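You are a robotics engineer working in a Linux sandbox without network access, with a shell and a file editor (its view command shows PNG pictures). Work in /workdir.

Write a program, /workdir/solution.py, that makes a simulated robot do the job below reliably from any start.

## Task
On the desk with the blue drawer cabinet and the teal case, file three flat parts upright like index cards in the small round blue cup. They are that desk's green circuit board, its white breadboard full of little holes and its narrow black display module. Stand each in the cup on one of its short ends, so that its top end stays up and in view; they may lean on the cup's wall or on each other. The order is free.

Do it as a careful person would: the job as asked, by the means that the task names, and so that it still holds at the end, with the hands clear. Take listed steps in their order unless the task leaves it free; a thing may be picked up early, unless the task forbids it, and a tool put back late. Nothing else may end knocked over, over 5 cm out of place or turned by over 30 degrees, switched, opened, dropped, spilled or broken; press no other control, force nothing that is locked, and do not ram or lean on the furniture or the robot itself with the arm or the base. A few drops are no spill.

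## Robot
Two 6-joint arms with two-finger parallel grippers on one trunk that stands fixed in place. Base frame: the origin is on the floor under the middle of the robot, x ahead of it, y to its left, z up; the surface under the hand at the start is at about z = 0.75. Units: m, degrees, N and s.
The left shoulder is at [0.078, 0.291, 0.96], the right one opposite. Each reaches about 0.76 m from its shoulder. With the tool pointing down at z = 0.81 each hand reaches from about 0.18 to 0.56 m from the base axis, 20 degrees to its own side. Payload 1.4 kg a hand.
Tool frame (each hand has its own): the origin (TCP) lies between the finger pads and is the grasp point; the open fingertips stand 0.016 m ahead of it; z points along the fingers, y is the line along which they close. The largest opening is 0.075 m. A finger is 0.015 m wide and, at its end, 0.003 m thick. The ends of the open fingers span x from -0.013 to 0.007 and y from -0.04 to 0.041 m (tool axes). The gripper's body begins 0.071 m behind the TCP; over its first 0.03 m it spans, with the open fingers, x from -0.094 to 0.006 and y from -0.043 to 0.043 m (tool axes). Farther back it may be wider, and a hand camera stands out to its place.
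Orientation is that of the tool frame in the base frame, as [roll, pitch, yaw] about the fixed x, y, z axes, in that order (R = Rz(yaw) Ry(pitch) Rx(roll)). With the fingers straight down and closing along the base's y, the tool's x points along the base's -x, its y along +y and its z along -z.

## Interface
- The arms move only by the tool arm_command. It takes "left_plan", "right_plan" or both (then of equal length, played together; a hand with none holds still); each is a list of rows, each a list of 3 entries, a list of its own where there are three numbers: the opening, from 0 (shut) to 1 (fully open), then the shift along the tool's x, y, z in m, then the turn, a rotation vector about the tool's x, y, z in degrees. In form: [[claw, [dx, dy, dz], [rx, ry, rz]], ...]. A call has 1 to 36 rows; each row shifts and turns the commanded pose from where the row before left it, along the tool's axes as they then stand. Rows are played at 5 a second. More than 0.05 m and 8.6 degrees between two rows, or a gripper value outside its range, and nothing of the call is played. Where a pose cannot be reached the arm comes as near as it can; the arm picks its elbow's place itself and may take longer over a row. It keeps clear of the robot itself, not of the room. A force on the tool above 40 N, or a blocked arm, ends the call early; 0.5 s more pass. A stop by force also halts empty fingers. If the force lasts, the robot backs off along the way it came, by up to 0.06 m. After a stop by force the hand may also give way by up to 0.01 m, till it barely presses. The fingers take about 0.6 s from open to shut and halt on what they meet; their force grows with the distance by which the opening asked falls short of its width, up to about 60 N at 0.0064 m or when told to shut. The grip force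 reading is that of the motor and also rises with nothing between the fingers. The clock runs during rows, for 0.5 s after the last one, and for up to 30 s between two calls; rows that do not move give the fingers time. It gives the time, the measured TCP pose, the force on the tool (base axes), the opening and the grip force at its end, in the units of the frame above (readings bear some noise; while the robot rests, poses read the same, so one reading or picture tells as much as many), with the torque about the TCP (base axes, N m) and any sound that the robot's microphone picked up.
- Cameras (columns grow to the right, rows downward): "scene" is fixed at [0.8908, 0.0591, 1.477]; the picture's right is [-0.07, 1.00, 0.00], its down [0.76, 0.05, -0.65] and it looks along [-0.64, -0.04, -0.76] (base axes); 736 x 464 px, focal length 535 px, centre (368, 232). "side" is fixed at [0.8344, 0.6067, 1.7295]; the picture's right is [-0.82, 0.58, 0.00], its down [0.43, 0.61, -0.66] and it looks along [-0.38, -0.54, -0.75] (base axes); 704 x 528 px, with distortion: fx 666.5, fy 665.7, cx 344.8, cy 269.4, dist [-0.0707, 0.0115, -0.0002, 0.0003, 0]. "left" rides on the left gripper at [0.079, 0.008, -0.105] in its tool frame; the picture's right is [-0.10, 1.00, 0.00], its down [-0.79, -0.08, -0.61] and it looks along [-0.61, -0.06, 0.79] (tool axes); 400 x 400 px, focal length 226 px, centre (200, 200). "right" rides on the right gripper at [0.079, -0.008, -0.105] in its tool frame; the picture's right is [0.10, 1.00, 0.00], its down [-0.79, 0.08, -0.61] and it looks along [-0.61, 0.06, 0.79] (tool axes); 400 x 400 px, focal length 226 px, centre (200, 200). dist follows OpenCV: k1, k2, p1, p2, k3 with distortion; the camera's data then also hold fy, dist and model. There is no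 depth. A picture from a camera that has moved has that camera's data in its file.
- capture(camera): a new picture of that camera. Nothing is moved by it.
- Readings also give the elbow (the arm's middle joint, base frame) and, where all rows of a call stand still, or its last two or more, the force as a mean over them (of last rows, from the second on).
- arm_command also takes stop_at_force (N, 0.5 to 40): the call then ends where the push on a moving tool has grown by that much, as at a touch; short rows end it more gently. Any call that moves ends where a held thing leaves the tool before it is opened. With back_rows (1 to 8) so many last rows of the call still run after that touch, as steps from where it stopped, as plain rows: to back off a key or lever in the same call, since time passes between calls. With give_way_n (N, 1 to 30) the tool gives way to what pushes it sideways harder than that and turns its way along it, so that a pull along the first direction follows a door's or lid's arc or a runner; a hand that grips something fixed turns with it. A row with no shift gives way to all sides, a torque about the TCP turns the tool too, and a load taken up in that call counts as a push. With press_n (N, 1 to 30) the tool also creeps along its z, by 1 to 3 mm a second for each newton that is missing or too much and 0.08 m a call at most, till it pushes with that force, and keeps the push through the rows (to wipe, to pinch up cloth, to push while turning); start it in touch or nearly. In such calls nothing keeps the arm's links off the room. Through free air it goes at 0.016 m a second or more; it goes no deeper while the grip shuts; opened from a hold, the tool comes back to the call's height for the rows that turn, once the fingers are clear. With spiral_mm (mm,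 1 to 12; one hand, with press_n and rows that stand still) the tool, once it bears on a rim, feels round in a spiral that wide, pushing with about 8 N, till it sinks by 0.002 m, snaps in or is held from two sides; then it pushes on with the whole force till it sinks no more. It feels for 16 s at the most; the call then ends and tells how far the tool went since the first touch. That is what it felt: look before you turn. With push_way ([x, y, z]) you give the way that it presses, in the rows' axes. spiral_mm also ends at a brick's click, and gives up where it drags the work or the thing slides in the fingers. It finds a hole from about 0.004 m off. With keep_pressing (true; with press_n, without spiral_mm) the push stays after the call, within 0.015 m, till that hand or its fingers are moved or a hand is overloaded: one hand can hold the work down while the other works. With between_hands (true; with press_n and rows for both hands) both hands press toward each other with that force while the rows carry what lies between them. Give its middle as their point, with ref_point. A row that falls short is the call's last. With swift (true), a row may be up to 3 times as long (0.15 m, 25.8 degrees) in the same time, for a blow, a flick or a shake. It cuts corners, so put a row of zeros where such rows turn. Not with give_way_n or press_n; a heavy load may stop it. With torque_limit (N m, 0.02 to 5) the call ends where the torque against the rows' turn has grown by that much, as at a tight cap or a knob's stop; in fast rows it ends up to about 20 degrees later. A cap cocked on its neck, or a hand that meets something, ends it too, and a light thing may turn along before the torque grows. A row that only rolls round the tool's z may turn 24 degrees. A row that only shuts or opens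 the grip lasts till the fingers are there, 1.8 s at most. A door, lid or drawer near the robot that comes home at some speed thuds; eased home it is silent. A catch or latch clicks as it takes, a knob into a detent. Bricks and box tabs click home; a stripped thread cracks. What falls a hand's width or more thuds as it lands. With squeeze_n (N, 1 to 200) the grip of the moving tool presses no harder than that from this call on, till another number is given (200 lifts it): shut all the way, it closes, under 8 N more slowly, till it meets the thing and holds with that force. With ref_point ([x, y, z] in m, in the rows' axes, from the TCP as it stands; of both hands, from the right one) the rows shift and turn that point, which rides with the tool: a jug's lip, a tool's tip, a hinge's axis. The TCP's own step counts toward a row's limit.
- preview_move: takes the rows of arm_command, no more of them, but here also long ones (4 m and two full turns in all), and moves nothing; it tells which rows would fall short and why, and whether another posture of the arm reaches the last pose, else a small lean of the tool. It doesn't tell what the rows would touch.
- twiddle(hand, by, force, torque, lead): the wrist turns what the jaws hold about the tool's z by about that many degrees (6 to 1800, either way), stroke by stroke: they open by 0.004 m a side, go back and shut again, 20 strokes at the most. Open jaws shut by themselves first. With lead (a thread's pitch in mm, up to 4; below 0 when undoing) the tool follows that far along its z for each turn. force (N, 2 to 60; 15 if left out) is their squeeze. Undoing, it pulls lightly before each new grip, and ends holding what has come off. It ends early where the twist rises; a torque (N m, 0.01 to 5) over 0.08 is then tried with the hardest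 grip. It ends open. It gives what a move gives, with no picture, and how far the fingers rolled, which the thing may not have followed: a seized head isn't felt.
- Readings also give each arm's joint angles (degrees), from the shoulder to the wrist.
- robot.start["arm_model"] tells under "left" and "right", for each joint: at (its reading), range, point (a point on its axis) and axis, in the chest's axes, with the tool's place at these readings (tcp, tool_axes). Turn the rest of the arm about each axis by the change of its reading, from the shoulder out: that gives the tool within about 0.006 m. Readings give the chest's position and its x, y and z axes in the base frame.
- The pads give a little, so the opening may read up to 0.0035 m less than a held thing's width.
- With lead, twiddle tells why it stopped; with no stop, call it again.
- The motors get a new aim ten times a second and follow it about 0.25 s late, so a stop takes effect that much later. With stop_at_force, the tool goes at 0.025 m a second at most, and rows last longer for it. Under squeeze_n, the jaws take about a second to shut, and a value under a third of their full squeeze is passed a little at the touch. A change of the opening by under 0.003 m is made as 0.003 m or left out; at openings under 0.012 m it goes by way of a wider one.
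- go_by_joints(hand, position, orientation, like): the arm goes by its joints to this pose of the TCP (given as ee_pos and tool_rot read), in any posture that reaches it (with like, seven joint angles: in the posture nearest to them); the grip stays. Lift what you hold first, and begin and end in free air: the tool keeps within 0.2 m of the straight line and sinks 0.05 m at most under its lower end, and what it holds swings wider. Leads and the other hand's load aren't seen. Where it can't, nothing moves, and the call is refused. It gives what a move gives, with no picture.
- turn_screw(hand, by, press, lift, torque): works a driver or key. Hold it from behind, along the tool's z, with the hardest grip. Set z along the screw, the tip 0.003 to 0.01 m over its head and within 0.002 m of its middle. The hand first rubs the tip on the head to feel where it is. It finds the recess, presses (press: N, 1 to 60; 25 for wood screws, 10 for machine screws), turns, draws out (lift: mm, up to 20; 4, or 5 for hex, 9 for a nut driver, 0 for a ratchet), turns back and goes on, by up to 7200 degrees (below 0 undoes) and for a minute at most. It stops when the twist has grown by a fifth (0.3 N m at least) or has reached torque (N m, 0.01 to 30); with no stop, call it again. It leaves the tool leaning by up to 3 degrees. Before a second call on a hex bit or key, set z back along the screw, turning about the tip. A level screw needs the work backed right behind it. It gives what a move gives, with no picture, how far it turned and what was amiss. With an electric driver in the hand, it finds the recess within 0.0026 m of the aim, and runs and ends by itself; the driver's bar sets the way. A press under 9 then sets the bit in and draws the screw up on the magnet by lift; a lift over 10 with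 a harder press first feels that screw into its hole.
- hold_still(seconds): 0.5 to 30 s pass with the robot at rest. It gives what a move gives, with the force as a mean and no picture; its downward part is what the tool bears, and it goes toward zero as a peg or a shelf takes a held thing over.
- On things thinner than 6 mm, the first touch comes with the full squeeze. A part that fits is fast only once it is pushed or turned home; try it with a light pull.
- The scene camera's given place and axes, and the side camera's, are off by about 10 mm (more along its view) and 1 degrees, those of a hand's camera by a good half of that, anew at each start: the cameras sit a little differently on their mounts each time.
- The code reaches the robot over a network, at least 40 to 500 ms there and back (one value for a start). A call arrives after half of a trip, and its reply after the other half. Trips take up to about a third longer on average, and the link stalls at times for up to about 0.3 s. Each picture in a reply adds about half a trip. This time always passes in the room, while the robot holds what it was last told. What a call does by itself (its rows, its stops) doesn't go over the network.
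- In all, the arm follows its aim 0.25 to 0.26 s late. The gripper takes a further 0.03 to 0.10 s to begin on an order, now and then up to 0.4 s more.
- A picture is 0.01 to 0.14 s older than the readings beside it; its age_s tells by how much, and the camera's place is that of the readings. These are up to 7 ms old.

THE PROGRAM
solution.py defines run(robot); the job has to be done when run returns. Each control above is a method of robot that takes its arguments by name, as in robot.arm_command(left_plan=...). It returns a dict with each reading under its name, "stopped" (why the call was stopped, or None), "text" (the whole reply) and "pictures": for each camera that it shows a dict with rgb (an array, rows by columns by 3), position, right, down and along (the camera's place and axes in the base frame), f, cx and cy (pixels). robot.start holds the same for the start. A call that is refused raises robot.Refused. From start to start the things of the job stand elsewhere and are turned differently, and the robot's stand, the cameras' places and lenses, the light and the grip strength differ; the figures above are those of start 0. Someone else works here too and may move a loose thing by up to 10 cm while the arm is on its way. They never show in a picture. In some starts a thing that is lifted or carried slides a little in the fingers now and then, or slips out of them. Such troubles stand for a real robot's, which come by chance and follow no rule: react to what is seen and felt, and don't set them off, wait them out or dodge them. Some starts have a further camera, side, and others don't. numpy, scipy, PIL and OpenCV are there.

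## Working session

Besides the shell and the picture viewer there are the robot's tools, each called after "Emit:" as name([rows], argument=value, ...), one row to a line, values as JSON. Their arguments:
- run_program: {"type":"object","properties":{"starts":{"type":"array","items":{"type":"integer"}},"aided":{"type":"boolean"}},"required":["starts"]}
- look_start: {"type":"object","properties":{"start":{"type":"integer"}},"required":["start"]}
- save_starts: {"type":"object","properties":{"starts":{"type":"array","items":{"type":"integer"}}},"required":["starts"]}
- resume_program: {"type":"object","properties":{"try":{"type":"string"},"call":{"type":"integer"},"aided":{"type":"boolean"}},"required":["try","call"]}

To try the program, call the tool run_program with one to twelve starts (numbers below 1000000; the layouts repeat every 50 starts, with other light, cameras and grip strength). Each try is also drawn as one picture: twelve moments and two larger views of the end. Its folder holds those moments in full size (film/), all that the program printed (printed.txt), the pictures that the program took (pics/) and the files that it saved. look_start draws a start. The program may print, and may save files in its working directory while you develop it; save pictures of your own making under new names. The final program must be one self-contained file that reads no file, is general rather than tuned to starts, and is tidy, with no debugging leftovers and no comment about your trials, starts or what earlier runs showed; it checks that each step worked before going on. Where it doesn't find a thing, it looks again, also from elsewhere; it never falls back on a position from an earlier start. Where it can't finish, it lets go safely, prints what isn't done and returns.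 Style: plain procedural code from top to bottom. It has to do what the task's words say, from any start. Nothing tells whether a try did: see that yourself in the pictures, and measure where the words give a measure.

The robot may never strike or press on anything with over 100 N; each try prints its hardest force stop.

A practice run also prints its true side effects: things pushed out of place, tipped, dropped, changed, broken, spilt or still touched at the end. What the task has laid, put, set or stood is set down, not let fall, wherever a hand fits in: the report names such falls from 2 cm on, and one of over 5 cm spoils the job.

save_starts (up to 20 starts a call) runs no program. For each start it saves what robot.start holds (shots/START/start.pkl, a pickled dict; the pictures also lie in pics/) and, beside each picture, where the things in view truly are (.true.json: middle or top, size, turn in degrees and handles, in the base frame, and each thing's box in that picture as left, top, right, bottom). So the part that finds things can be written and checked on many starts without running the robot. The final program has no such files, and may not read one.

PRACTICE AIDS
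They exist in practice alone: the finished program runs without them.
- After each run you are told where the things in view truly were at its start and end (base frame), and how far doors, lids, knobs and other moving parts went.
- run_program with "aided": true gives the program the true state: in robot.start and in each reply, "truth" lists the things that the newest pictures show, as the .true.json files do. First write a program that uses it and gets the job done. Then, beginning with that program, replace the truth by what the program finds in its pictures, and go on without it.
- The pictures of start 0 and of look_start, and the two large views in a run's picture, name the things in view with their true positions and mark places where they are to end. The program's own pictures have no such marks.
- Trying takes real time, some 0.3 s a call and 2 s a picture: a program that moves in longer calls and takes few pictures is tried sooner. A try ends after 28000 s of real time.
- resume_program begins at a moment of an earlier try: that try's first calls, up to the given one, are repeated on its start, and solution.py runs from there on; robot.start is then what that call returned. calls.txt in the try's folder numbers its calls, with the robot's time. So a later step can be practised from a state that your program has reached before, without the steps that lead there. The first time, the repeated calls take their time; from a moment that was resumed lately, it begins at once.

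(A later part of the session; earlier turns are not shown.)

```bash
cd /workdir; cat src/c_arm.py; cat src/d_plan.py
```

```text
# ---------------------------------------------------------------- the arms

SIDES = {"right": -1.0, "left": 1.0}
JOINT_MIN = np.array([-148.0, -88.0, 14.0, -88.0, -88.0, -118.0])
JOINT_MAX = np.array([148.0, 118.0, 175.0, 88.0, 88.0, 118.0])
FRICTION = np.array([0.2, 0.7, 0.25, 0.2, 0.25, 0.25])  # degrees by which a joint trails its aim
UPPER_ARM, FOREARM, WRIST_LINK, ELBOW_OFFSET = 0.264, 0.2522, 0.074, 13.76
LONGEST_SPAN = 0.511  # with the elbow straighter than this, friction reads as a large force and stops the arm
WRIST_TO_TOOL = np.array([0.044, 0.0, 0.1663])
TOOL_DOWN = np.diag([-1.0, 1.0, -1.0])
HAND_CAMERA = np.array([0.079, 0.0, -0.105])
CLEAR_HEIGHT = DESK + 0.135  # above everything near the work, the filed parts included


class Setback(Exception):
    """A step didn't work out; the job goes on with a fresh look."""


def arm_base(hand):
    return np.array([0.06, 0.3 * SIDES[hand], 0.96])


def bearing(hand, pose):
    return heading_of(pose[:3, 3] - arm_base(hand))


def solve_arm(hand, tool):
    """Joint angles for a tool pose, and the room left to the arm's limits (degrees; below 0 if beyond)."""
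    wrist = carry(tool, -WRIST_TO_TOOL) - arm_base(hand)
    swing = heading_of(wrist)
    m = turn("z", -swing) @ tool[:3, :3] @ TOOL_DOWN
    pitch, sway, roll = np.arctan2([m[0, 2], -m[1, 2], m[1, 0]], [m[2, 2], np.hypot(m[1, 0], m[1, 1]), m[1, 1]])
    out = np.hypot(wrist[0], wrist[1]) - 0.02 + WRIST_LINK * np.sin(pitch)
    up = wrist[2] + WRIST_LINK * np.cos(pitch)
    span = np.hypot(out, up)
    bend = np.arccos(np.clip((min(span, LONGEST_SPAN) ** 2 - UPPER_ARM ** 2 - FOREARM ** 2) / (2 * UPPER_ARM * FOREARM), -1, 1))
    shoulder = np.arctan2(out, up) - np.arctan2(FOREARM * np.sin(bend), UPPER_ARM + FOREARM * np.cos(bend))
    joints = np.degrees([0, shoulder, bend, np.pi + pitch - shoulder - bend, sway, roll])
    joints += [swing, 0, ELBOW_OFFSET, -ELBOW_OFFSET, 0, 0]
    stretch_left = (LONGEST_SPAN - span) / 0.003 - 1
    return joints, min((joints - JOINT_MIN).min(), (JOINT_MAX - joints).min(), stretch_left)


def spare(hand, tool):
    return solve_arm(hand, tool)[1]


def tool_at(hand, joints):
    swing, shoulder, elbow, wrist_pitch, sway, roll = joints
    pitch = shoulder + elbow + wrist_pitch - 180
    slopes = np.radians([shoulder, shoulder + elbow - ELBOW_OFFSET, pitch])
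    links = np.array([UPPER_ARM, FOREARM, -WRIST_LINK])
    wrist = turn("z", swing) @ [0.02 + links @ np.sin(slopes), 0, links @ np.cos(slopes)] + arm_base(hand)
    rotation = turn("z", swing) @ turn("y", pitch) @ turn("x", sway) @ turn("z", roll) @ TOOL_DOWN
    return pose_of(wrist + rotation @ WRIST_TO_TOOL, rotation)


def hand_points(opening):
    """Points on the fingers, the gripper's body and its camera, in the tool frame."""
    points = []
    for z in (0.016, 0.005, -0.005, -0.02, -0.035, -0.05, -0.066):
        thickness = np.interp(-z, [-0.013, 0.014, 0.066], [0.003, 0.007, 0.027])
        for x in np.linspace(-0.004 - 0.85 * (0.016 - z), 0.007, 2 + int((0.016 - z) / 0.018)):
            points += [[x, side * (opening / 2 + y), z] for side in (-1, 1) for y in (0, thickness)]
    points += [[x, y, z] for x in np.linspace(-0.094, 0.006, 6) for y in np.linspace(-0.043, 0.043, 5)
               for z in (-0.071, -0.1)]
    points += [HAND_CAMERA + [x, y, z] for x in (-0.012, 0.012) for y in (-0.02, 0.02) for z in (-0.02, 0.008)]
    return np.array(points)


def tool_pose(readings, hand):
    rotation = Rotation.from_euler("xyz", readings[hand + "_tool_rot"], degrees=True).as_matrix()
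    return pose_of(readings[hand + "_ee_pos"], rotation)


def tool_now(rig, hand):
    return tool_pose(rig["readings"], hand)


def joints_now(rig, hand):
    return solve_arm(hand, tool_now(rig, hand))[0]


def opening_now(rig, hand):
    return rig["readings"][hand + "_grip_width"]


def line(start, goal, step=0.02, degrees=5):
    count = int(np.ceil(max(distance(start, goal) / step, angle(start, goal) / degrees, 1)))
    twist = turn_between(start, goal)
    return [pose_of(start[:3, 3] + (goal[:3, 3] - start[:3, 3]) * share,
                    start[:3, :3] @ Rotation.from_rotvec(twist * share, degrees=True).as_matrix())
            for share in np.arange(1, count + 1) / count]


def play(rig, hand, path, rest=1, **options):
    """Play the path as steps from where the tool is, then stand for some rows."""
    last, rows = tool_now(rig, hand), []
    for waypoint in path:
        for pose in line(last, waypoint, 0.045, 8.4):
            rows.append([rig["claw"][hand], (inverse(last) @ pose)[:3, 3].tolist(), turn_between(last, pose).tolist()])
            last = pose
    rows += [[rig["claw"][hand], [0, 0, 0], [0, 0, 0]]] * rest
    for first in range(0, len(rows), 36):
        try:
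            reply = rig["robot"].arm_command(**{hand + "_plan": rows[first:first + 36]}, **options)
        except rig["robot"].Refused as refusal:
            raise Setback(f"the {hand} arm refused a move: {refusal}") from refusal
        rig["readings"].update(reply)
        if reply["stopped"]:
            rig["lead"][hand] = np.zeros(6)
            raise Setback(f"the {hand} arm was stopped: {reply['stopped']}")


def follow(rig, hand, path):
    """Go along the path. Where a joint turns back, its aim is first led across the joint's friction."""
    start = joints = joints_now(rig, hand)
    lead, aims = rig["lead"][hand], []
    for pose in path:
        change = np.clip(solve_arm(hand, pose)[0], JOINT_MIN, JOINT_MAX) - joints
        way = np.sign(change) * (np.abs(change) > 0.08)
        joints, lead = joints + change, lead + way * np.maximum(FRICTION - way * lead, 0)
        aims.append(tool_at(hand, joints + lead - rig["lead"][hand]))
    play(rig, hand, aims)
    reached = joints_now(rig, hand)
    rig["lead"][hand] = np.where(np.abs(reached - start) > 0.2, np.clip(lead, -FRICTION, FRICTION), lead + joints - reached)


def glide(rig, hand, goal, step=0.02):
    follow(rig, hand, line(tool_now(rig, hand), goal, step))


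def settle(rig, hand, goal, tries=4):
    """Go to a nearby pose, making up for the soft joints until the readings agree with it. A little too low will do."""
    if spare(hand, goal) < -1:
        raise Setback("it is out of reach")
    heights = []
    for _ in range(tries):
        tool = tool_now(rig, hand)
        heights.append(tool[2, 3] - goal[2, 3])
        aim = raised(goal, heights[-1]) if -0.005 < heights[-1] < 0.002 else goal
        if distance(tool, aim) < 0.001 and angle(tool, aim) < 0.6:
            break
        if len(heights) > 2 and min(heights[-3:]) > 0.009:
            raise Setback("something is in the hand's way")
        glide(rig, hand, aim, 0.012)


def touch_down(rig, hand, goal, beyond):
    """Lower the tool to the goal and on, in small steps, until something bears it. Gives its height over the goal."""
    height, stalls = min(tool_now(rig, hand)[2, 3] - goal[2, 3], 0.009), 0
    for _ in range(20):
        before = tool_now(rig, hand)[2, 3] - goal[2, 3]
        glide(rig, hand, raised(goal, height - 0.004), 0.005)
        height = tool_now(rig, hand)[2, 3] - goal[2, 3]
        stalls = stalls + 1 if before - height < 0.001 else 0
        if stalls > (height > 0.002) + (height > 0.005):
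            return height
        if height < -beyond:
            break
    raise Setback("nothing bears the hand where something should")


def set_fingers(rig, hand, opening, **options):
    rig["claw"][hand] = min(opening / FULL_OPENING, 1.0)
    play(rig, hand, [], rest=7 if options else 4, **options)


def joint_path(hand, postures):
    """Tool poses through these postures, close enough together to be rows."""
    spans = [max(np.abs(b - a).sum() / 7.5, np.abs(b - a)[:3].sum() / 3.3) for a, b in zip(postures, postures[1:])]
    marks = np.concatenate([[0], np.cumsum(spans) + 1e-6 * np.arange(1, len(postures))])
    return [tool_at(hand, [np.interp(mark, marks, joint) for joint in np.transpose(postures)])
            for mark in np.linspace(0, marks[-1], 2 + int(marks[-1]))[1:]]


def travel(rig, hand, goal, load=None, heights=None):
    """Go to a far pose by the joints, with the hand and its load kept above what lies on the way."""
    points = hand_points(FULL_OPENING) if load is None else np.vstack([hand_points(FULL_OPENING), load])
    if heights is not None:
        heights = cv2.dilate(heights, np.ones((31, 31)))

    def too_low(joints):
        placed = carry(tool_at(hand, joints), points)
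        return (placed[:, 2] < (CLEAR_HEIGHT if heights is None else DESK + 0.045 + heights_under(heights, placed))).any()

    start, (end, room) = joints_now(rig, hand), solve_arm(hand, goal)
    if room < -1:
        raise Setback("it is out of reach")
    postures = [start]
    for share in np.linspace(0, 1, 2 + int(np.abs(end - start).max() / 8)):
        joints = start + (end - start) * share
        while too_low(joints):
            joints[1] -= 0.5
        postures.append(joints)
    follow(rig, hand, joint_path(hand, postures + [end]))


def rise(rig, hand, height):
    glide(rig, hand, raised(tool_now(rig, hand), height), 0.012)


def park(rig, hand):
    """Draw the arm up and back, out of the cameras' and the other arm's way."""
    parked = np.array([-25 * SIDES[hand], -35, 95, 75, 0, 0])
    if distance(tool_now(rig, hand), tool_at(hand, parked)) > 0.05:
        drawn_in = np.array([joints_now(rig, hand)[0], *parked[1:]])
        travel(rig, hand, tool_at(hand, drawn_in))
        travel(rig, hand, tool_at(hand, parked))


# ---------------------------------------------------------------- choosing the next step

FINGER_TIPS = np.array([[-0.004, 0.0, 0.016], [0.007, 0.0, 0.0165]])
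FILING_TILTS = {14: 0.0, 10: 0.15, 19: 0.2, 5: 0.5, 0: 1.5}  # of the fingers toward the part's free end, with their costs
LEAN = 16.0  # of a part away from the hand as it is let go
HOVER = 0.04
LEFT_BOUND = 0.08  # wrists keep to the right of this if they can: things on the next desk overhang
BEAM = (0.165, 0.925)  # the hand keeps ahead of or above the beam that bears the arms
HOPELESS = 50.0


def map_cells(points):
    middle, half = np.array(WORK_AREA)
    return ((np.asarray(points)[..., :2] - middle + half) / MAP_CELL)[..., ::-1]


def paint(heights, points, height, border):
    corners = [cv2.convexHull(map_cells(points).round().astype(np.int32))]
    cv2.fillPoly(heights, corners, height)
    cv2.polylines(heights, corners, True, height, 1 + 2 * int(border / MAP_CELL))


def height_map(view, things, name):
    """What the hand has to keep clear of while it deals with the named part."""
    heights, eye = clutter_map(view), view["camera"][:3, 3]
    solids = {other: carry(pose, CUP["outlines"][0][0] if other == "cup" else box_corners(other))
              for other, pose in things.items()}
    for other, points in solids.items():
        cast = eye + (points - eye) * ((DESK - eye[2]) / (points[:, 2:] - eye[2]))
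        paint(heights, cast, 0.0 if other == name else 0.002, 0.008)
    without_slivers = cv2.morphologyEx(heights, cv2.MORPH_OPEN, np.ones((6, 6)))
    heights = cv2.dilate(np.maximum(without_slivers, np.minimum(heights, 0.0015)), np.ones((3, 3)))
    for other, points in solids.items():
        if other != name:
            paint(heights, points, *((0.09, 0.01) if other == "cup" else (0.012, 0.004)))
    return heights


def reserving(heights, cup_pose):
    """The map with the cup's place marked, so that no part is put there."""
    mark = np.zeros_like(heights)
    paint(mark, carry(cup_pose, circle(CUP_RADIUS, 0)), 0.008, 0.01)
    return np.maximum(heights, mark)


def heights_under(heights, points):
    return sample(heights, map_cells(points)[None])[0]


def opening_for(name):
    return min(SHAPES[name]["size"][1] + 0.02, FULL_OPENING)


def hand_cost(hand, tool, points, heights):
    """How awkward a tool pose is: 0 if it is easy to reach and clear of everything, about 1 per cm of overlap."""
    room = min(spare(hand, tool), spare(hand, raised(tool, HOVER)))
    if room < 1:
        return HOPELESS
    placed = carry(tool, points)
    allowance = 0.1 * np.linalg.norm(points - FINGER_TIPS[0], axis=1) * (points[:, 2] < -0.03)
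    overlap = max((heights_under(heights, placed) + allowance - (placed[:, 2] - DESK)).max(),
                  (BEAM - placed[:, ::2]).min(1).max(), 0)
    return 100 * overlap + 0.3 * max(6 - room, 0) + 8 * max(carry(tool, -WRIST_TO_TOOL)[1] - LEFT_BOUND, 0)


def room_cost(name, pose, heights):
    """How much lies on and around the spot where the part is to go."""
    length, width, _ = SHAPES[name]["size"]
    spot = desk_grid(((0, 0), (length / 2 + 0.02, width / 2 + 0.02)), 0.006).reshape(-1, 3)
    return 2000 * heights_under(heights, carry(pose, spot)).mean()


def tool_on_tips(point, rotation):
    """The tool pose whose lowest fingertip corner is at this point."""
    tips = FINGER_TIPS @ rotation.T
    return pose_of(point - tips[np.argmin(tips[:, 2])], rotation)


def both_ways(grips):
    return [(cost, pose_of(rotation=turn("z", flip)) @ grip) for cost, grip in grips for flip in (0, 180)]


def end_grip(name, tilt):
    """The tool pose, in the part's frame, that pinches it across its width at its -x end."""
    return tool_on_tips([SHAPES[name]["inset"] - SHAPES[name]["size"][0] / 2, 0, 0], pointing(0, tilt))


MOVING_GRIPS = both_ways([(0.012 * abs(tilt) + 15 * abs(along), tool_on_tips([along, 0, 0], pointing(0, tilt)))
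                          for along in (0, 0.02, -0.02) for tilt in (0, 15, -15, -28, -38)])


def grip_choices(hand, name, pose, heights, grips):
    """Those of the grips that this hand can take on the part as it lies, as (cost, grip), the best first."""
    points = hand_points(opening_for(name))
    choices = [(cost + hand_cost(hand, pose @ grip, points, heights), grip) for cost, grip in grips]
    return sorted([choice for choice in choices if choice[0] < HOPELESS], key=lambda choice: choice[0])


def filing_choices(cup, name, pose, heights):
    grips = both_ways([(FILING_TILTS[tilt], end_grip(name, tilt)) for tilt in cup["tilts"]])
    return grip_choices(cup["hand"], name, pose, heights, grips)


def best_cost(choices):
    return choices[0][0] if choices else HOPELESS


def good_spots(cup, name, pose, heights):
    """Other free poses on the desk from which the part can be filed, as (cost, pose), the best first."""
    spots, base = [], arm_base(cup["hand"])
    for point in desk_grid(WORK_AREA, 0.025).reshape(-1, 3):
        reach, way = np.linalg.norm((point - base)[:2]), np.linalg.norm(point - pose[:3, 3])
        if 0.3 < reach < 0.56 and way < 0.35 and heights_under(heights, [point])[0] < 0.003:
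            for askew in (-30, 0, 30):
                spot = on_desk(point, heading_of(point - base) + 90 + askew)
                if way > 0.03 or abs(spot[:3, 0] @ pose[:3, 1]) > 0.35:
                    spots.append((room_cost(name, spot, heights) + way + 8 * max(reach - 0.44, 0), spot))
    spots = [(cost + best_cost(filing_choices(cup, name, spot, heights)), spot)
             for cost, spot in sorted(spots, key=lambda spot: spot[0])[:60]]
    return sorted(spots, key=lambda spot: spot[0])[:30]


def moves(hand, name, pose, heights, spots):
    """Ways to pick the part up and lay it down on one of the spots."""
    points = hand_points(opening_for(name))
    for grip_cost, grip in grip_choices(hand, name, pose, heights, MOVING_GRIPS)[:8]:
        options = []
        for spot_cost, spot in spots:
            for target in (spot, spot @ pose_of(rotation=turn("z", 180))):
                cost = spot_cost + hand_cost(hand, target @ grip, points, heights) + 0.003 * angle(pose, target)
                options.append(dict(kind="move", hand=hand, grip=grip, target=target, cost=1.5 + grip_cost + cost))
        yield from sorted(options, key=lambda option: option["cost"])[:1]


def drags(hand, cup, name, pose, heights):
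    """Ways to draw the part nearer with the shut fingers pressed on its face."""
    points, outward = hand_points(0.0), bearing(hand, pose)
    targets = []
    for askew in (0, 30, -30, 60, -60):
        blocked = 0.0
        for length in (0.03, 0.06, 0.09, 0.12, 0.15):
            target = pose_of(turn("z", outward + askew) @ [-length, 0, 0]) @ pose
            blocked = max(blocked, room_cost(name, target, heights) * (0.3 if length < 0.05 else 0.6))
            then = min(best_cost(filing_choices(cup, name, target, heights)),
                       1.5 + best_cost(grip_choices(hand, name, target, heights, MOVING_GRIPS)), 8 - 20 * length)
            targets.append((blocked + then + 2 * length, target))
    targets = sorted(targets, key=lambda target: target[0])[:6]
    half = np.array(SHAPES[name]["size"]) / 2 - 0.011
    nearest = np.clip(carry(inverse(pose), arm_base(hand)), -half, half)
    for share in (0.0, 0.5, 1.0):
        point = carry(pose, [share * nearest[0], share * nearest[1], SHAPES[name]["face"]])
        for lean, roll in [(0, 0), (20, 0), (35, 0)] + [(lean, roll) for lean in (25, 40, 50, 56) for roll in (90, -90)]:
            tool = tool_on_tips(point, turn("z", outward) @ turn("y", -lean) @ turn("z", roll) @ TOOL_DOWN)
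            start_cost = hand_cost(hand, tool, points, heights) + 0.01 * lean + 0.5 * share
            if start_cost < HOPELESS:
                grip = inverse(pose) @ tool
                costs = [cost + max(hand_cost(hand, on_way @ grip, points, heights) for on_way in line(pose, target, 0.04))
                         for cost, target in targets]
                yield dict(kind="drag", hand=hand, grip=grip, target=targets[np.argmin(costs)][1],
                           cost=2 + start_cost + min(costs))


def choose_step(cup, name, pose, heights, tried):
    """The best next step for this part: to file it, or first to move or drag it. Steps tried before count as worse."""
    def burden(step):
        tool = pose @ step["grip"]
        alike = [old["tool"] for old in tried if old["kind"] == step["kind"]]
        repeats = sum(distance(old, tool) < 0.02 and angle(old, tool) < 12 for old in alike)
        strain = 0.7 + 0.15 * max(12 - spare(step["hand"], tool), 0)
        detours = 0 if step["kind"] == "file" else len(alike)
        return step["cost"] + strain * repeats + 0.3 * detours + 2.5 * (step["hand"] == "left" != cup["hand"])

    steps = [dict(kind="file", hand=cup["hand"], grip=grip, cost=cost)
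             for cost, grip in filing_choices(cup, name, pose, heights)]
    if not any(burden(step) < 1.5 for step in steps):
        spots = good_spots(cup, name, pose, heights)
        for hand in SIDES:
            steps += moves(hand, name, pose, heights, spots)
    if not any(burden(step) < 2.5 for step in steps):
        for hand in SIDES:
            steps += drags(hand, cup, name, pose, heights)
    steps = [step for step in steps if step["cost"] < HOPELESS]
    if not steps:
        raise Setback("no hand can get at it")
    step = min(steps, key=burden)
    return dict(step, tool=pose @ step["grip"])


def wall_grip(side, lean):
    """The tool pose, in the cup's frame, that pinches its wall on one side, where no filed part comes."""
    along_wall = pose_of(rotation=turn("z", 15 * side))
    return along_wall @ tool_on_tips([lean / 12000, 0.038 * side, CUP_HEIGHT - 0.018], pointing(180, -lean))


def places_aside(cup, part):
    """Places for the cup, as (cost, pose); the cheap ones lie off the arm's way to the part."""
    lane = inverse(on_desk(part[:2, 3], bearing(cup["hand"], part)))
    places = [pose_of(point) @ cup["home"] for radius in (0.1, 0.13, 0.16, 0.19) for point in circle(radius, 0, 24)]
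    return [(60 * max(0.17 - abs((lane @ place)[1, 3]), 0) + 5 * distance(place, cup["home"]), place) for place in places]


def choose_cup_move(cup, places, heights):
    """The best grip on the cup, and the best of the places to carry it to."""
    options, pose = [], on_desk(cup["pose"][:2, 3], cup["way"])
    points, base = hand_points(0.03), np.vstack([circle(radius, 0) for radius in (0.01, 0.03, 0.05)])
    for grip in [wall_grip(side, lean) for side in (1, -1) for lean in (0, 15, 28, 38, 46)]:
        grip_cost = hand_cost(cup["hand"], pose @ grip, points, heights) + 0.01 * angle(grip, wall_grip(1, 0))
        for cost, place in places if grip_cost < HOPELESS else []:
            under = [heights_under(heights, carry(on_way, base)).mean() for on_way in line(pose, place, 0.03)]
            cost += 2000 * under[-1] + 500 * max(under) + hand_cost(cup["hand"], place @ grip, points, heights)
            options.append((grip_cost + cost, grip, place))
    cost, grip, place = min(options, key=lambda option: option[0], default=(HOPELESS, None, None))
    if cost >= HOPELESS:
        raise Setback("the cup can't be moved")
    return grip, place


def slot_pose(name, filed):
    """The part's place in the cup's frame: leaning toward +x, just short of the wall and of the filed parts."""
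    length, width, _ = SHAPES[name]["size"]
    rotation = turn("y", 90 + LEAN) @ turn("x", 180)
    back = rotation @ -UP
    rim = [np.sqrt(CUP_BORE ** 2 - (width / 2) ** 2), 0, CUP_HEIGHT]
    behind = np.vstack([rim] + [carry(pose, box_corners(other)) for other, pose in filed.items()])
    foot = ((behind @ back).min() - 0.0015 - CUP_FLOOR * back[2]) / back[0]
    return pose_of([foot, 0, CUP_FLOOR], rotation) @ pose_of([-length / 2, 0, 0])


def choose_filing(cup_pose, heights):
    """The hand that files the parts, the heading in which they are to lean, and the grip tilts that reach there."""
    name, points, choices = "display module", hand_points(0.05), []
    for hand in SIDES:
        for askew in (0, 12, -12, 24, -24, 36, -36):
            way = bearing(hand, cup_pose) + askew
            slot = on_desk(cup_pose[:2, 3], way) @ slot_pose(name, {})
            costs = {tilt: cost + hand_cost(hand, slot @ end_grip(name, tilt), points, heights)
                     for tilt, cost in FILING_TILTS.items()}
            least = min(costs.values())
            choices.append((least + 0.01 * abs(askew) + 1.5 * (hand == "left"), hand, way,
                            [tilt for tilt in costs if costs[tilt] < least + 0.4]))
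    cost, hand, way, tilts = min(choices)
    if cost >= HOPELESS:
        raise Setback("the cup is out of reach")
    return dict(hand=hand, way=way, tilts=tilts)
```

```bash
cd /workdir; cat -n src/e_job.py
```

```text
     1	# ---------------------------------------------------------------- looking
     2	
     3	def make_rig(robot):
     4	    """Everything that the steps share: the robot, its last readings and what is known of its cameras."""
     5	    start = robot.start
     6	    rig = dict(robot=robot, readings=dict(start), claw=dict.fromkeys(SIDES, 1.0), held=None, fallen_at=None,
     7	               doubts=[], last_seen=np.eye(4),
     8	               fixed_cameras=[camera for camera in ("scene", "side") if camera in start["pictures"]],
     9	               lead=dict.fromkeys(SIDES, np.zeros(6)), drift={}, mount={}, fingers={})
    10	    for hand in SIDES:
    11	        view = seen_from(make_view(start["pictures"][hand]), tool_pose(start, hand))
    12	        rig["mount"][hand] = view["camera"]
    13	        fingers, clarity = fit_fingers(view, opening_now(rig, hand))
    14	        rig["fingers"][hand] = (fingers, clarity) if clarity > 0.3 else (np.eye(4), 0.3)
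    15	    return rig
    16	
    17	
    18	def capture(rig, camera):
    19	    return make_view(rig["robot"].capture(camera=camera)["pictures"][camera])
    20	
    21	
    22	def hand_view(rig, hand):
    23	    """A hand camera's picture, with the camera placed by where it sees the fingers, and those masked."""
    24	    view = capture(rig, hand)
    25	    tool, opening = view["camera"] @ inverse(rig["mount"][hand]), opening_now(rig, hand)
    26	    if rig["held"] is None and opening > 0.05 and rig["fingers"][hand][1] < 0.7:
    27	        fit = fit_fingers(seen_from(view, tool), opening)
    28	        rig["fingers"][hand] = max(rig["fingers"][hand], fit, key=lambda fit: fit[1])
    29	    view["camera"] = tool @ inverse(rig["fingers"][hand][0]) @ rig["mount"][hand]
    30	    one, other = [project(view, carry(tool, line)) for line in finger_lines(opening)]
    31	    body = [[-50, other[0, 1]], [-50, 450], [450, 450], [450, one[-1, 1]]]
    32	    return dict(hiding(view, np.vstack([other[::-1], body, one[::-1]])), tool=tool)
    33	
    34	
    35	def aimed_at(point, rotation, standoff):
    36	    """The tool pose with this rotation whose camera has the point in the clear part of its picture."""
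    37	    return pose_of(point - rotation @ (HAND_CAMERA + turn("y", -15) @ [0, 0, standoff]), rotation)
    38	
    39	
    40	def lookout(hand, pose, heading, standoff):
    41	    """A tool pose that looks down at a place on the desk, leaning outward as far as the reach demands."""
    42	    outward = turn("z", bearing(hand, pose))
    43	    poses = [aimed_at(pose[:3, 3], outward @ turn("y", -lean) @ outward.T @ pointing(heading, 8), standoff)
    44	             for lean in range(0, 56, 5)]
    45	    return max(poses, key=lambda tool: min(spare(hand, tool), 2))
    46	
    47	
    48	def search_views(rig):
    49	    """Views of the desk, as (source, view): the fixed cameras first, then the hand cameras from several places."""
    50	    for camera in rig["fixed_cameras"]:
    51	        yield camera, capture(rig, camera)
    52	    for hand, places in (("right", [(0.45, 0.0), (0.62, -0.05), (0.35, -0.12), (0.33, 0.08), (0.58, 0.1)]),
    53	                         ("left", [(0.42, -0.03), (0.6, -0.08)])):
    54	        rig["claw"][hand] = 1.0
    55	        for place in map(on_desk, places):
    56	            travel(rig, hand, lookout(hand, place, bearing(hand, place) + 180, 0.38))
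    57	            yield hand, hand_view(rig, hand)
    58	        park(rig, hand)
    59	
    60	
    61	def laid_flat(view, pose):
    62	    """The pose moved along the camera's ray to the nominal desk, where the map is."""
    63	    eye = view["camera"][:3, 3]
    64	    return on_desk(eye + (pose[:3, 3] - eye) * (DESK - eye[2]) / (pose[2, 3] - eye[2]), heading_of(pose[:3, 0]))
    65	
    66	
    67	def survey(rig, name, others):
    68	    """Find a thing and map its surroundings. Gives the camera used, the thing's pose and the height map."""
    69	    for hand in SIDES:
    70	        park(rig, hand)
    71	    best = (LIKELY, None, None, None)
    72	    for source, view in search_views(rig):
    73	        view["camera"] = pose_of(rig["drift"].get(source, np.zeros(3))) @ view["camera"]
    74	        found = sightings(view, name, WORK_AREA)
    75	        if name in PARTS and rig["fallen_at"] is not None:
    76	            backs = sightings(view, name + FACE_DOWN, (rig["fallen_at"][:2, 3], (0.2, 0.2)))
    77	            found += [(0.7 * certainty, pose) for certainty, pose in backs]
    78	        for certainty, pose in found:
    79	            pose = laid_flat(view, pose)
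    80	            certainty *= 0.7 ** sum(thing == name and distance(pose, old) < 0.04 for thing, old in rig["doubts"])
    81	            best = max(best, (certainty, source, view, pose), key=lambda sighting: sighting[0])
    82	        if best[0] > SURE:
    83	            break
    84	    for hand in SIDES:
    85	        park(rig, hand)
    86	    _, source, view, pose = best
    87	    if view is None:
    88	        raise Setback(f"the {name} is nowhere to be seen")
    89	    things = {name: pose}
    90	    for other in others:
    91	        found = sightings(view, other, WORK_AREA, lifts=(0.0,))
    92	        if found and found[0][0] > SURE:
    93	            things[other] = laid_flat(view, found[0][1])
    94	    return source, pose, height_map(view, things, name)
    95	
    96	
    97	def check_map(rig, source, mapped, seen, leeway, correct=True):
    98	    """Bring the map into line with what a hand camera sees. A plan made far off the mark has to be made anew."""
    99	    shift = (seen[:3, 3] - mapped[:3, 3]) * [1, 1, 0]
   100	    turned = abs(heading_of((inverse(mapped) @ seen)[:3, 0])) > 15
   101	    if correct and np.linalg.norm(shift) < 0.07 and not turned:
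   102	        rig["drift"][source] = rig["drift"].get(source, 0) + shift
   103	    seen_there_before = distance(seen, rig["last_seen"]) < 0.015
   104	    rig["last_seen"] = seen
   105	    if turned or (np.linalg.norm(shift) > leeway and not seen_there_before):
   106	        raise Setback("things lie elsewhere than on the map")
   107	
   108	
   109	def find_part(view, name, expected, half, lifts=(0.0, 0.015, -0.015)):
   110	    """The part near the expected pose and turned the same way round, as (certainty, pose)."""
   111	    found = sightings(view, name, ((0, 0), (half, half)), expected @ inverse(on_desk((0, 0))), lifts)
   112	    certainty, pose = found[0] if found else (0.0, expected)
   113	    return certainty, pose if pose[:3, 0] @ expected[:3, 0] > 0 else pose @ pose_of(rotation=turn("z", 180))
   114	
   115	
   116	def is_gripped(rig, hand, name):
   117	    return abs(opening_now(rig, hand) - SHAPES[name]["size"][1]) < 0.005
   118	
   119	
   120	def check_hold(rig, view):
   121	    """Measure anew how the part sits between the fingers; it may have slid or swung about them."""
   122	    held = rig["held"]
   123	    name = held["name"]
   124	    if not is_gripped(rig, held["hand"], name):
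   125	        raise Setback("it isn't between the fingers")
   126	    tips = view["tool"] @ pose_of(FINGER_TIPS.mean(0))
   127	    fits = []
   128	    for swing in (0, -15, 15, -30, 30, -45):
   129	        guess = tips @ pose_of(rotation=turn("y", swing)) @ inverse(tips) @ view["tool"] @ held["pose"]
   130	        for start in (find_part(view, name, guess, 0.06, (0.0,))[1], guess):
   131	            pose, support = fit_pose(*appearance(view, name, guess), guess, (0.01, 0.003, 0.005, 3, 8, 4), start)
   132	            if np.abs(carry(inverse(pose), tips[:3, 3])[1:]).max() < 0.012:
   133	                fits.append((support, pose))
   134	        if any(support > 0.65 for support, _ in fits):
   135	            break
   136	    support, pose = max(fits, key=lambda fit: fit[0], default=(0.0, None))
   137	    if support < 0.45:
   138	        raise Setback("it doesn't sit in the fingers as it should")
   139	    held["pose"] = inverse(view["tool"]) @ pose
   140	
   141	
   142	def load_points(rig):
   143	    return None if rig["held"] is None else carry(rig["held"]["pose"], box_corners(rig["held"]["name"]))
   144	
   145	
   146	def past_load(rig, view):
   147	    """The view with the held part masked."""
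   148	    return view if rig["held"] is None else hiding_solid(view, carry(view["tool"], load_points(rig)))
   149	
   150	
   151	def look_at_cup(rig, cup):
   152	    """Look at the cup from the filing side, from one place after another, and note its pose. Gives the view or None."""
   153	    hand, way = cup["hand"], cup["way"]
   154	    rig["claw"][hand] = 1.0
   155	    for aside, back in ((0, 0.2), (25, 0.22), (-25, 0.22), (0, 0.3)):
   156	        eye = on_desk(cup["pose"][:2, 3], way) @ [-back, 0, 0.7 * back, 1]
   157	        rotation = pointing(way + 180 + aside, -50)
   158	        tool = pose_of(eye[:3] - rotation @ HAND_CAMERA, rotation)
   159	        if spare(hand, tool) > 1:
   160	            travel(rig, hand, tool)
   161	            view = hand_view(rig, hand)
   162	            found = sightings(view, "cup", (cup["pose"][:2, 3], (0.15, 0.15)))
   163	            if found and found[0][0] > LIKELY + 0.05:
   164	                cup["pose"] = found[0][1] @ pose_of(rotation=turn("z", way - heading_of(found[0][1][:3, 0])))
   165	                return view
   166	    return None
   167	
   168	
   169	def locate_cup(rig, cup):
   170	    """Find the cup and settle by which hand and from which side it is to be filled. Gives the map around it."""
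   171	    source, mapped, heights = survey(rig, "cup", [name for name in PARTS if name not in cup["filed"]])
   172	    if not cup["filed"] and cup["home"] is None:
   173	        cup.update(choose_filing(mapped, heights))
   174	    cup["pose"] = mapped = on_desk(mapped[:2, 3], cup["way"])
   175	    if look_at_cup(rig, cup) is None:
   176	        rig["doubts"].append(("cup", mapped))
   177	        raise Setback("the cup isn't where it seemed to be")
   178	    check_map(rig, source, mapped, cup["pose"], 0.015)
   179	    cup["located"] = True
   180	    return heights
   181	
   182	
   183	def track_cup(rig, cup, view):
   184	    """Correct the cup's pose from a close view. Gives the share of its outline that the view bears out."""
   185	    view, fits = past_load(rig, view), []
   186	    for shift in ((0, 0, 0), (0, 0.009, 0), (0, -0.009, 0), (0.009, 0, 0), (-0.009, 0, 0)):
   187	        fits.append(fit_pose(view, CUP, cup["pose"], (0.006, 0.006, 0.003, 1, 1, 0.01), cup["pose"] @ pose_of(shift)))
   188	        if fits[-1][1] > 0.75:
   189	            break
   190	    pose, support = max(fits, key=lambda fit: fit[1])
   191	    if support > 0.45:
   192	        cup["pose"] = pose
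   193	    return support
   194	
   195	
   196	def stands_in_cup(rig, cup, name):
   197	    """Whether the part shows in the cup's mouth, where there is nothing else to see but the blue lining.
   198	
   199	    The display module fills half of the mouth, the breadboard nearly all, and only the circuit board is green."""
   200	    view = look_at_cup(rig, cup)
   201	    if view is None:
   202	        cup["located"] = False
   203	        raise Setback("the cup is no longer where it was")
   204	    mouth = np.vstack([circle(radius, CUP_HEIGHT, int(radius / 0.0003)) for radius in np.arange(0.002, 0.033, 0.002)])
   205	    colours = sample(cv2.GaussianBlur(view["rgb"], (0, 0), 1.0), project(view, carry(cup["pose"], mouth))[None])[0]
   206	    if name == "circuit board":
   207	        return (purity(colours, 1) > 0.1).mean() > 0.1
   208	    return (purity(colours, 2) < 0.3).mean() > (0.72 if name == "breadboard" else 0.25)
   209	
   210	
   211	# ---------------------------------------------------------------- handling a part
   212	
   213	BEFORE_CUP = np.array([-0.055, 0.0, 0.072])  # where a part stops short of the cup, from its place in it
   214	WAY_IN = [(0.066, 0.004), (0.046, 0.004), (0.028, 0.004), (0.012, 0.003)]  # heights over that place, with their leeway
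   215	
   216	
   217	def look_at_part(rig, name, step, mapped):
   218	    """Bring the hand over the part's place on the map. Gives the name of its shape as it lies, and its pose."""
   219	    hand = step["hand"]
   220	    rig["claw"][hand] = 1.0
   221	    for standoff in (0.28, 0.38):
   222	        travel(rig, hand, lookout(hand, mapped, heading_of(step["tool"][:3, 0]), standoff))
   223	        view, best = hand_view(rig, hand), (LIKELY, None, None)
   224	        for side in [name] if rig["fallen_at"] is None else [name, name + FACE_DOWN]:
   225	            certainty, part = find_part(view, side, mapped, 0.6 * standoff)
   226	            if certainty > best[0] and (rig["fallen_at"] is None or shows_back(view, side, part) == (side != name)):
   227	                best = (certainty, side, part)
   228	        _, side, part = best
   229	        if side is not None:
   230	            return side, pose_of(part[:3, 3], turn("z", heading_of(part[:3, 0])))
   231	    rig["doubts"].append((name, mapped))
   232	    raise Setback("it isn't where it seemed to be")
   233	
   234	
   235	def come_down(rig, name, step, part):
   236	    """Lower the fingers till they touch, looking and correcting on the way. Gives the part's pose."""
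   237	    hand, grip = step["hand"], step["grip"]
   238	    rig["claw"][hand] = 0.0 if step["kind"] == "drag" else opening_for(name) / FULL_OPENING
   239	    travel(rig, hand, raised(part @ grip, HOVER))
   240	    for height in (HOVER, 0.018, 0.018, 0.018):
   241	        settle(rig, hand, part @ raised(grip, height))
   242	        view = hand_view(rig, hand)
   243	        certainty, seen = find_part(view, name, part, 0.09)
   244	        if certainty < LIKELY or distance(seen, part) > 0.032:
   245	            raise Setback("it is no longer where it was")
   246	        part, goal = seen, seen @ raised(grip, height)
   247	        if height < HOVER and distance(view["tool"], goal) < 0.003 and angle(view["tool"], goal) < 1.5:
   248	            break
   249	    touch_down(rig, hand, part @ grip, 0.02)
   250	    return part
   251	
   252	
   253	def pick_up(rig, name, step, part):
   254	    hand = step["hand"]
   255	    view = hand_view(rig, hand)
   256	    part, support = fit_pose(*appearance(view, name, part), part, (0.004, 0.004, 0.003, 2, 2, 4))
   257	    miss = (inverse(part) @ view["tool"] @ inverse(step["grip"]))[:3, 3]
   258	    if support < 0.45 or abs(miss[0]) > 0.006 or abs(miss[1]) > 0.009 or miss[2] > 0.005:
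   259	        raise Setback("the fingers didn't come down beside it")
   260	    set_fingers(rig, hand, 0.0, squeeze_n=40)
   261	    if not is_gripped(rig, hand, name):
   262	        raise Setback("the fingers didn't close on it")
   263	    rig["held"] = dict(name=name, hand=hand, pose=inverse(step["grip"]) @ pose_of([-miss[0], 0, 0]), home=view["tool"])
   264	    rise(rig, hand, 0.03)
   265	    check_hold(rig, hand_view(rig, hand))
   266	
   267	
   268	def let_go(rig, hand, name):
   269	    glide(rig, hand, raised(tool_now(rig, hand), 0.0015))
   270	    set_fingers(rig, hand, SHAPES[name]["size"][1] + 0.012)
   271	    rig["held"] = None
   272	
   273	
   274	def lay_down(rig, goal, heights):
   275	    """Carry the held part to where the tool is at this pose, and set it down there."""
   276	    name, hand = rig["held"]["name"], rig["held"]["hand"]
   277	    travel(rig, hand, raised(goal, 0.035), load_points(rig), heights)
   278	    settle(rig, hand, raised(goal, 0.022), tries=2)
   279	    if not is_gripped(rig, hand, name):
   280	        raise Setback("it is no longer between the fingers")
   281	    touch_down(rig, hand, raised(goal, 0.004), 0.035)
   282	    let_go(rig, hand, name)
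   283	    rise(rig, hand, HOVER)
   284	
   285	
   286	def drag(rig, hand, shift):
   287	    """Press on the part with the shut fingers and draw it along."""
   288	    goal = tool_now(rig, hand)[:2, 3] + shift[:2]
   289	    play(rig, hand, [raised(tool_now(rig, hand), -0.008)])
   290	    for _ in range(2):
   291	        tool = tool_now(rig, hand)
   292	        play(rig, hand, line(tool, pose_of([*(goal - tool[:2, 3]), 0]) @ tool, 0.008))
   293	    rise(rig, hand, HOVER)
   294	
   295	
   296	def file_part(rig, cup, heights):
   297	    """Stand the held part in the cup, in front of those that are there."""
   298	    held = rig["held"]
   299	    name, hand = held["name"], held["hand"]
   300	    if held["pose"][0, 0] < 0:
   301	        held["pose"] = held["pose"] @ pose_of(rotation=turn("z", 180))
   302	    slot = slot_pose(name, cup["filed"])
   303	
   304	    def tool_for(offset):
   305	        return cup["pose"] @ pose_of(offset) @ slot @ inverse(held["pose"])
   306	
   307	    travel(rig, hand, tool_for(BEFORE_CUP), load_points(rig), heights)
   308	    for aside in (0.0, 0.035, -0.035):
   309	        settle(rig, hand, tool_for(BEFORE_CUP + [0, aside, 0]), tries=2)
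   310	        view = hand_view(rig, hand)
   311	        check_hold(rig, view)
   312	        if track_cup(rig, cup, view) > cup["proof"]:
   313	            break
   314	    else:
   315	        cup.update(located=False, proof=cup["proof"] - 0.15)
   316	        raise Setback("the cup is no longer where it was")
   317	    for height, leeway in WAY_IN:
   318	        for _ in range(3):
   319	            settle(rig, hand, tool_for(height * UP))
   320	            view = hand_view(rig, hand)
   321	            support = track_cup(rig, cup, view)
   322	            if height > CUP_HEIGHT:  # from up here, the cup may lie outside the picture
   323	                check_hold(rig, view)
   324	            elif support < min(cup["proof"], 0.3):
   325	                cup.update(located=False, proof=cup["proof"] - 0.15)
   326	                raise Setback("the cup is no longer where it was")
   327	            miss = (view["tool"] - tool_for(height * UP))[:3, 3]
   328	            if np.linalg.norm(miss[:2]) < leeway and abs(miss[2]) < 0.008:
   329	                break
   330	    if touch_down(rig, hand, tool_for(0 * UP), 0.02) > 0.008:
   331	        raise Setback("it doesn't go down to the cup's floor")
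   332	    let_go(rig, hand, name)
   333	    rig["fallen_at"] = cup["pose"]  # should it turn out not to stand there
   334	    glide(rig, hand, raised(tool_now(rig, hand), 0.025), 0.008)
   335	    glide(rig, hand, raised(tool_now(rig, hand) @ pose_of([0, 0, -0.06]), 0.01), 0.012)
   336	
   337	
   338	def move_cup(rig, cup, places):
   339	    """Pinch the cup's wall and carry it, just off the desk, to the best of these places."""
   340	    hand, heights = cup["hand"], locate_cup(rig, cup)
   341	    grip, place = choose_cup_move(cup, places, heights)
   342	    rig["claw"][hand] = 0.03 / FULL_OPENING
   343	    travel(rig, hand, raised(cup["pose"] @ grip, 0.06))
   344	    for height in (0.06, 0.035, 0.03):
   345	        settle(rig, hand, raised(cup["pose"] @ grip, height))
   346	        if track_cup(rig, cup, hand_view(rig, hand)) < 0.45:
   347	            raise Setback("the cup is no longer where it was")
   348	    settle(rig, hand, cup["pose"] @ grip)
   349	    cup["located"] = False
   350	    set_fingers(rig, hand, 0.0, squeeze_n=40)
   351	    if not 0.001 < opening_now(rig, hand) < 0.012:
   352	        raise Setback("the fingers didn't close on the cup's wall")
   353	    goal = pose_of((place - cup["pose"])[:3, 3] * [1, 1, 0]) @ tool_now(rig, hand)
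   354	    rise(rig, hand, 0.022)
   355	    glide(rig, hand, raised(goal, 0.022), 0.008)
   356	    touch_down(rig, hand, goal, 0.03)
   357	    set_fingers(rig, hand, 0.025)
   358	    rise(rig, hand, 0.05)
   359	
   360	
   361	def free_hands(rig):
   362	    """Lay what is still held back where it came from, and draw the hands up."""
   363	    held = rig["held"]
   364	    if held is not None and is_gripped(rig, held["hand"], held["name"]):
   365	        rise(rig, held["hand"], 0.09)
   366	        lay_down(rig, held["home"], None)
   367	    elif held is not None:
   368	        rig.update(held=None, fallen_at=tool_now(rig, held["hand"]))
   369	    for hand in SIDES:
   370	        if rig["claw"][hand] == 0:
   371	            set_fingers(rig, hand, opening_now(rig, hand) + 0.012)
   372	        if tool_now(rig, hand)[2, 3] < DESK + 0.075:
   373	            rise(rig, hand, HOVER)
   374	
   375	
   376	# ---------------------------------------------------------------- the job
   377	
   378	def advance(rig, cup, name, tried):
   379	    """Take the next step with this part: drag it nearer, move it to a better spot, or file it.
   380	
   381	    A cup that bars the way to the part is first set aside, and is put back before anything more is filed."""
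   382	    others = ["cup"] + [other for other in PARTS if other != name and other not in cup["filed"]]
   383	    source, mapped, heights = survey(rig, name, others)
   384	    cup_aside = cup["home"] is not None and np.linalg.norm((cup["pose"] - cup["home"])[:2, 3]) > 0.03
   385	    if cup_aside:
   386	        heights = reserving(heights, cup["home"])
   387	    step = choose_step(cup, name, mapped, heights, tried)
   388	    if cup_aside and step["kind"] == "file":
   389	        move_cup(rig, cup, [(0.0, cup["home"])])
   390	        return
   391	    if not cup_aside and step["cost"] > 8:
   392	        without_cup = choose_step(cup, name, mapped, heights * (heights < 0.05), tried)
   393	        if without_cup["cost"] < step["cost"] - 6:
   394	            cup["home"] = on_desk(cup["pose"][:2, 3], cup["way"])
   395	            move_cup(rig, cup, places_aside(cup, mapped))
   396	            return
   397	    side, part = look_at_part(rig, name, step, mapped)
   398	    check_map(rig, source, mapped, part, *((0.025, True) if step["hand"] == cup["hand"] else (0.06, False)))
   399	    tried.append(step)
   400	    part = come_down(rig, side, step, part)
   401	    if step["kind"] == "drag":
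   402	        drag(rig, step["hand"], step["target"][:3, 3] - mapped[:3, 3])
   403	        return
   404	    pick_up(rig, side, step, part)
   405	    if step["kind"] == "move":
   406	        lay_down(rig, pose_of(part[:3, 3] - mapped[:3, 3]) @ step["target"] @ inverse(rig["held"]["pose"]), heights)
   407	    else:
   408	        file_part(rig, cup, heights)
   409	
   410	
   411	def get_filed(rig, cup, name):
   412	    """Take one step after another with this part until it is seen to stand in the cup."""
   413	    tried, rig["fallen_at"] = [], None
   414	    for steps_left in range(20, -1, -1):
   415	        try:
   416	            free_hands(rig)
   417	            if not cup["located"]:
   418	                locate_cup(rig, cup)
   419	            if rig["fallen_at"] is not None and stands_in_cup(rig, cup, name):
   420	                cup["filed"][name] = slot_pose(name, cup["filed"])
   421	                return
   422	            if steps_left:
   423	                advance(rig, cup, name, tried)
   424	        except Setback as setback:
   425	            print(f"{name}: {setback}")
   426	
   427	
   428	def run(robot):
   429	    rig = make_rig(robot)
   430	    cup = dict(located=False, proof=0.6, home=None, filed={})
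   431	    for name in PARTS:
   432	        get_filed(rig, cup, name)
   433	    for _ in range(3):
   434	        try:
   435	            free_hands(rig)
   436	            for hand in SIDES:
   437	                park(rig, hand)
   438	            break
   439	        except Setback as setback:
   440	            print(f"clearing the hands: {setback}")
   441	    for name in PARTS:
   442	        print(f"The {name} is {'filed' if name in cup['filed'] else 'NOT filed'}.")
```

```bash
cd /workdir; cat ed.py; ls runs | tail -30
```

```text
def sub(f,a,b,n=1):
    s=open(f).read(); assert s.count(a)>=1,(f,a); assert n!=1 or s.count(a)==1,('many',a); open(f,'w').write(s.replace(a,b))
def between(f,a,b,new):
    s=open(f).read(); i=s.index(a); j=s.index(b,i) if b else len(s); open(f,'w').write(s[:i]+new+s[j:])
A,B,C,D,J='src/a_head.py','src/b_vision.py','src/c_arm.py','src/d_plan.py','src/e_job.py'
014_start4
014_start6
014_start7
014_start8
014_start9
015_start20
016_start64
016_start65
016_start67
016_start69
016_start71
016_start72
016_start74
016_start75
016_start76
016_start78
016_start80
016_start81
017_start51
017_start52
017_start62
017_start63
017_start66
017_start70
017_start77
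017_start84
017_start86
017_start87
017_start88
017_start89
```

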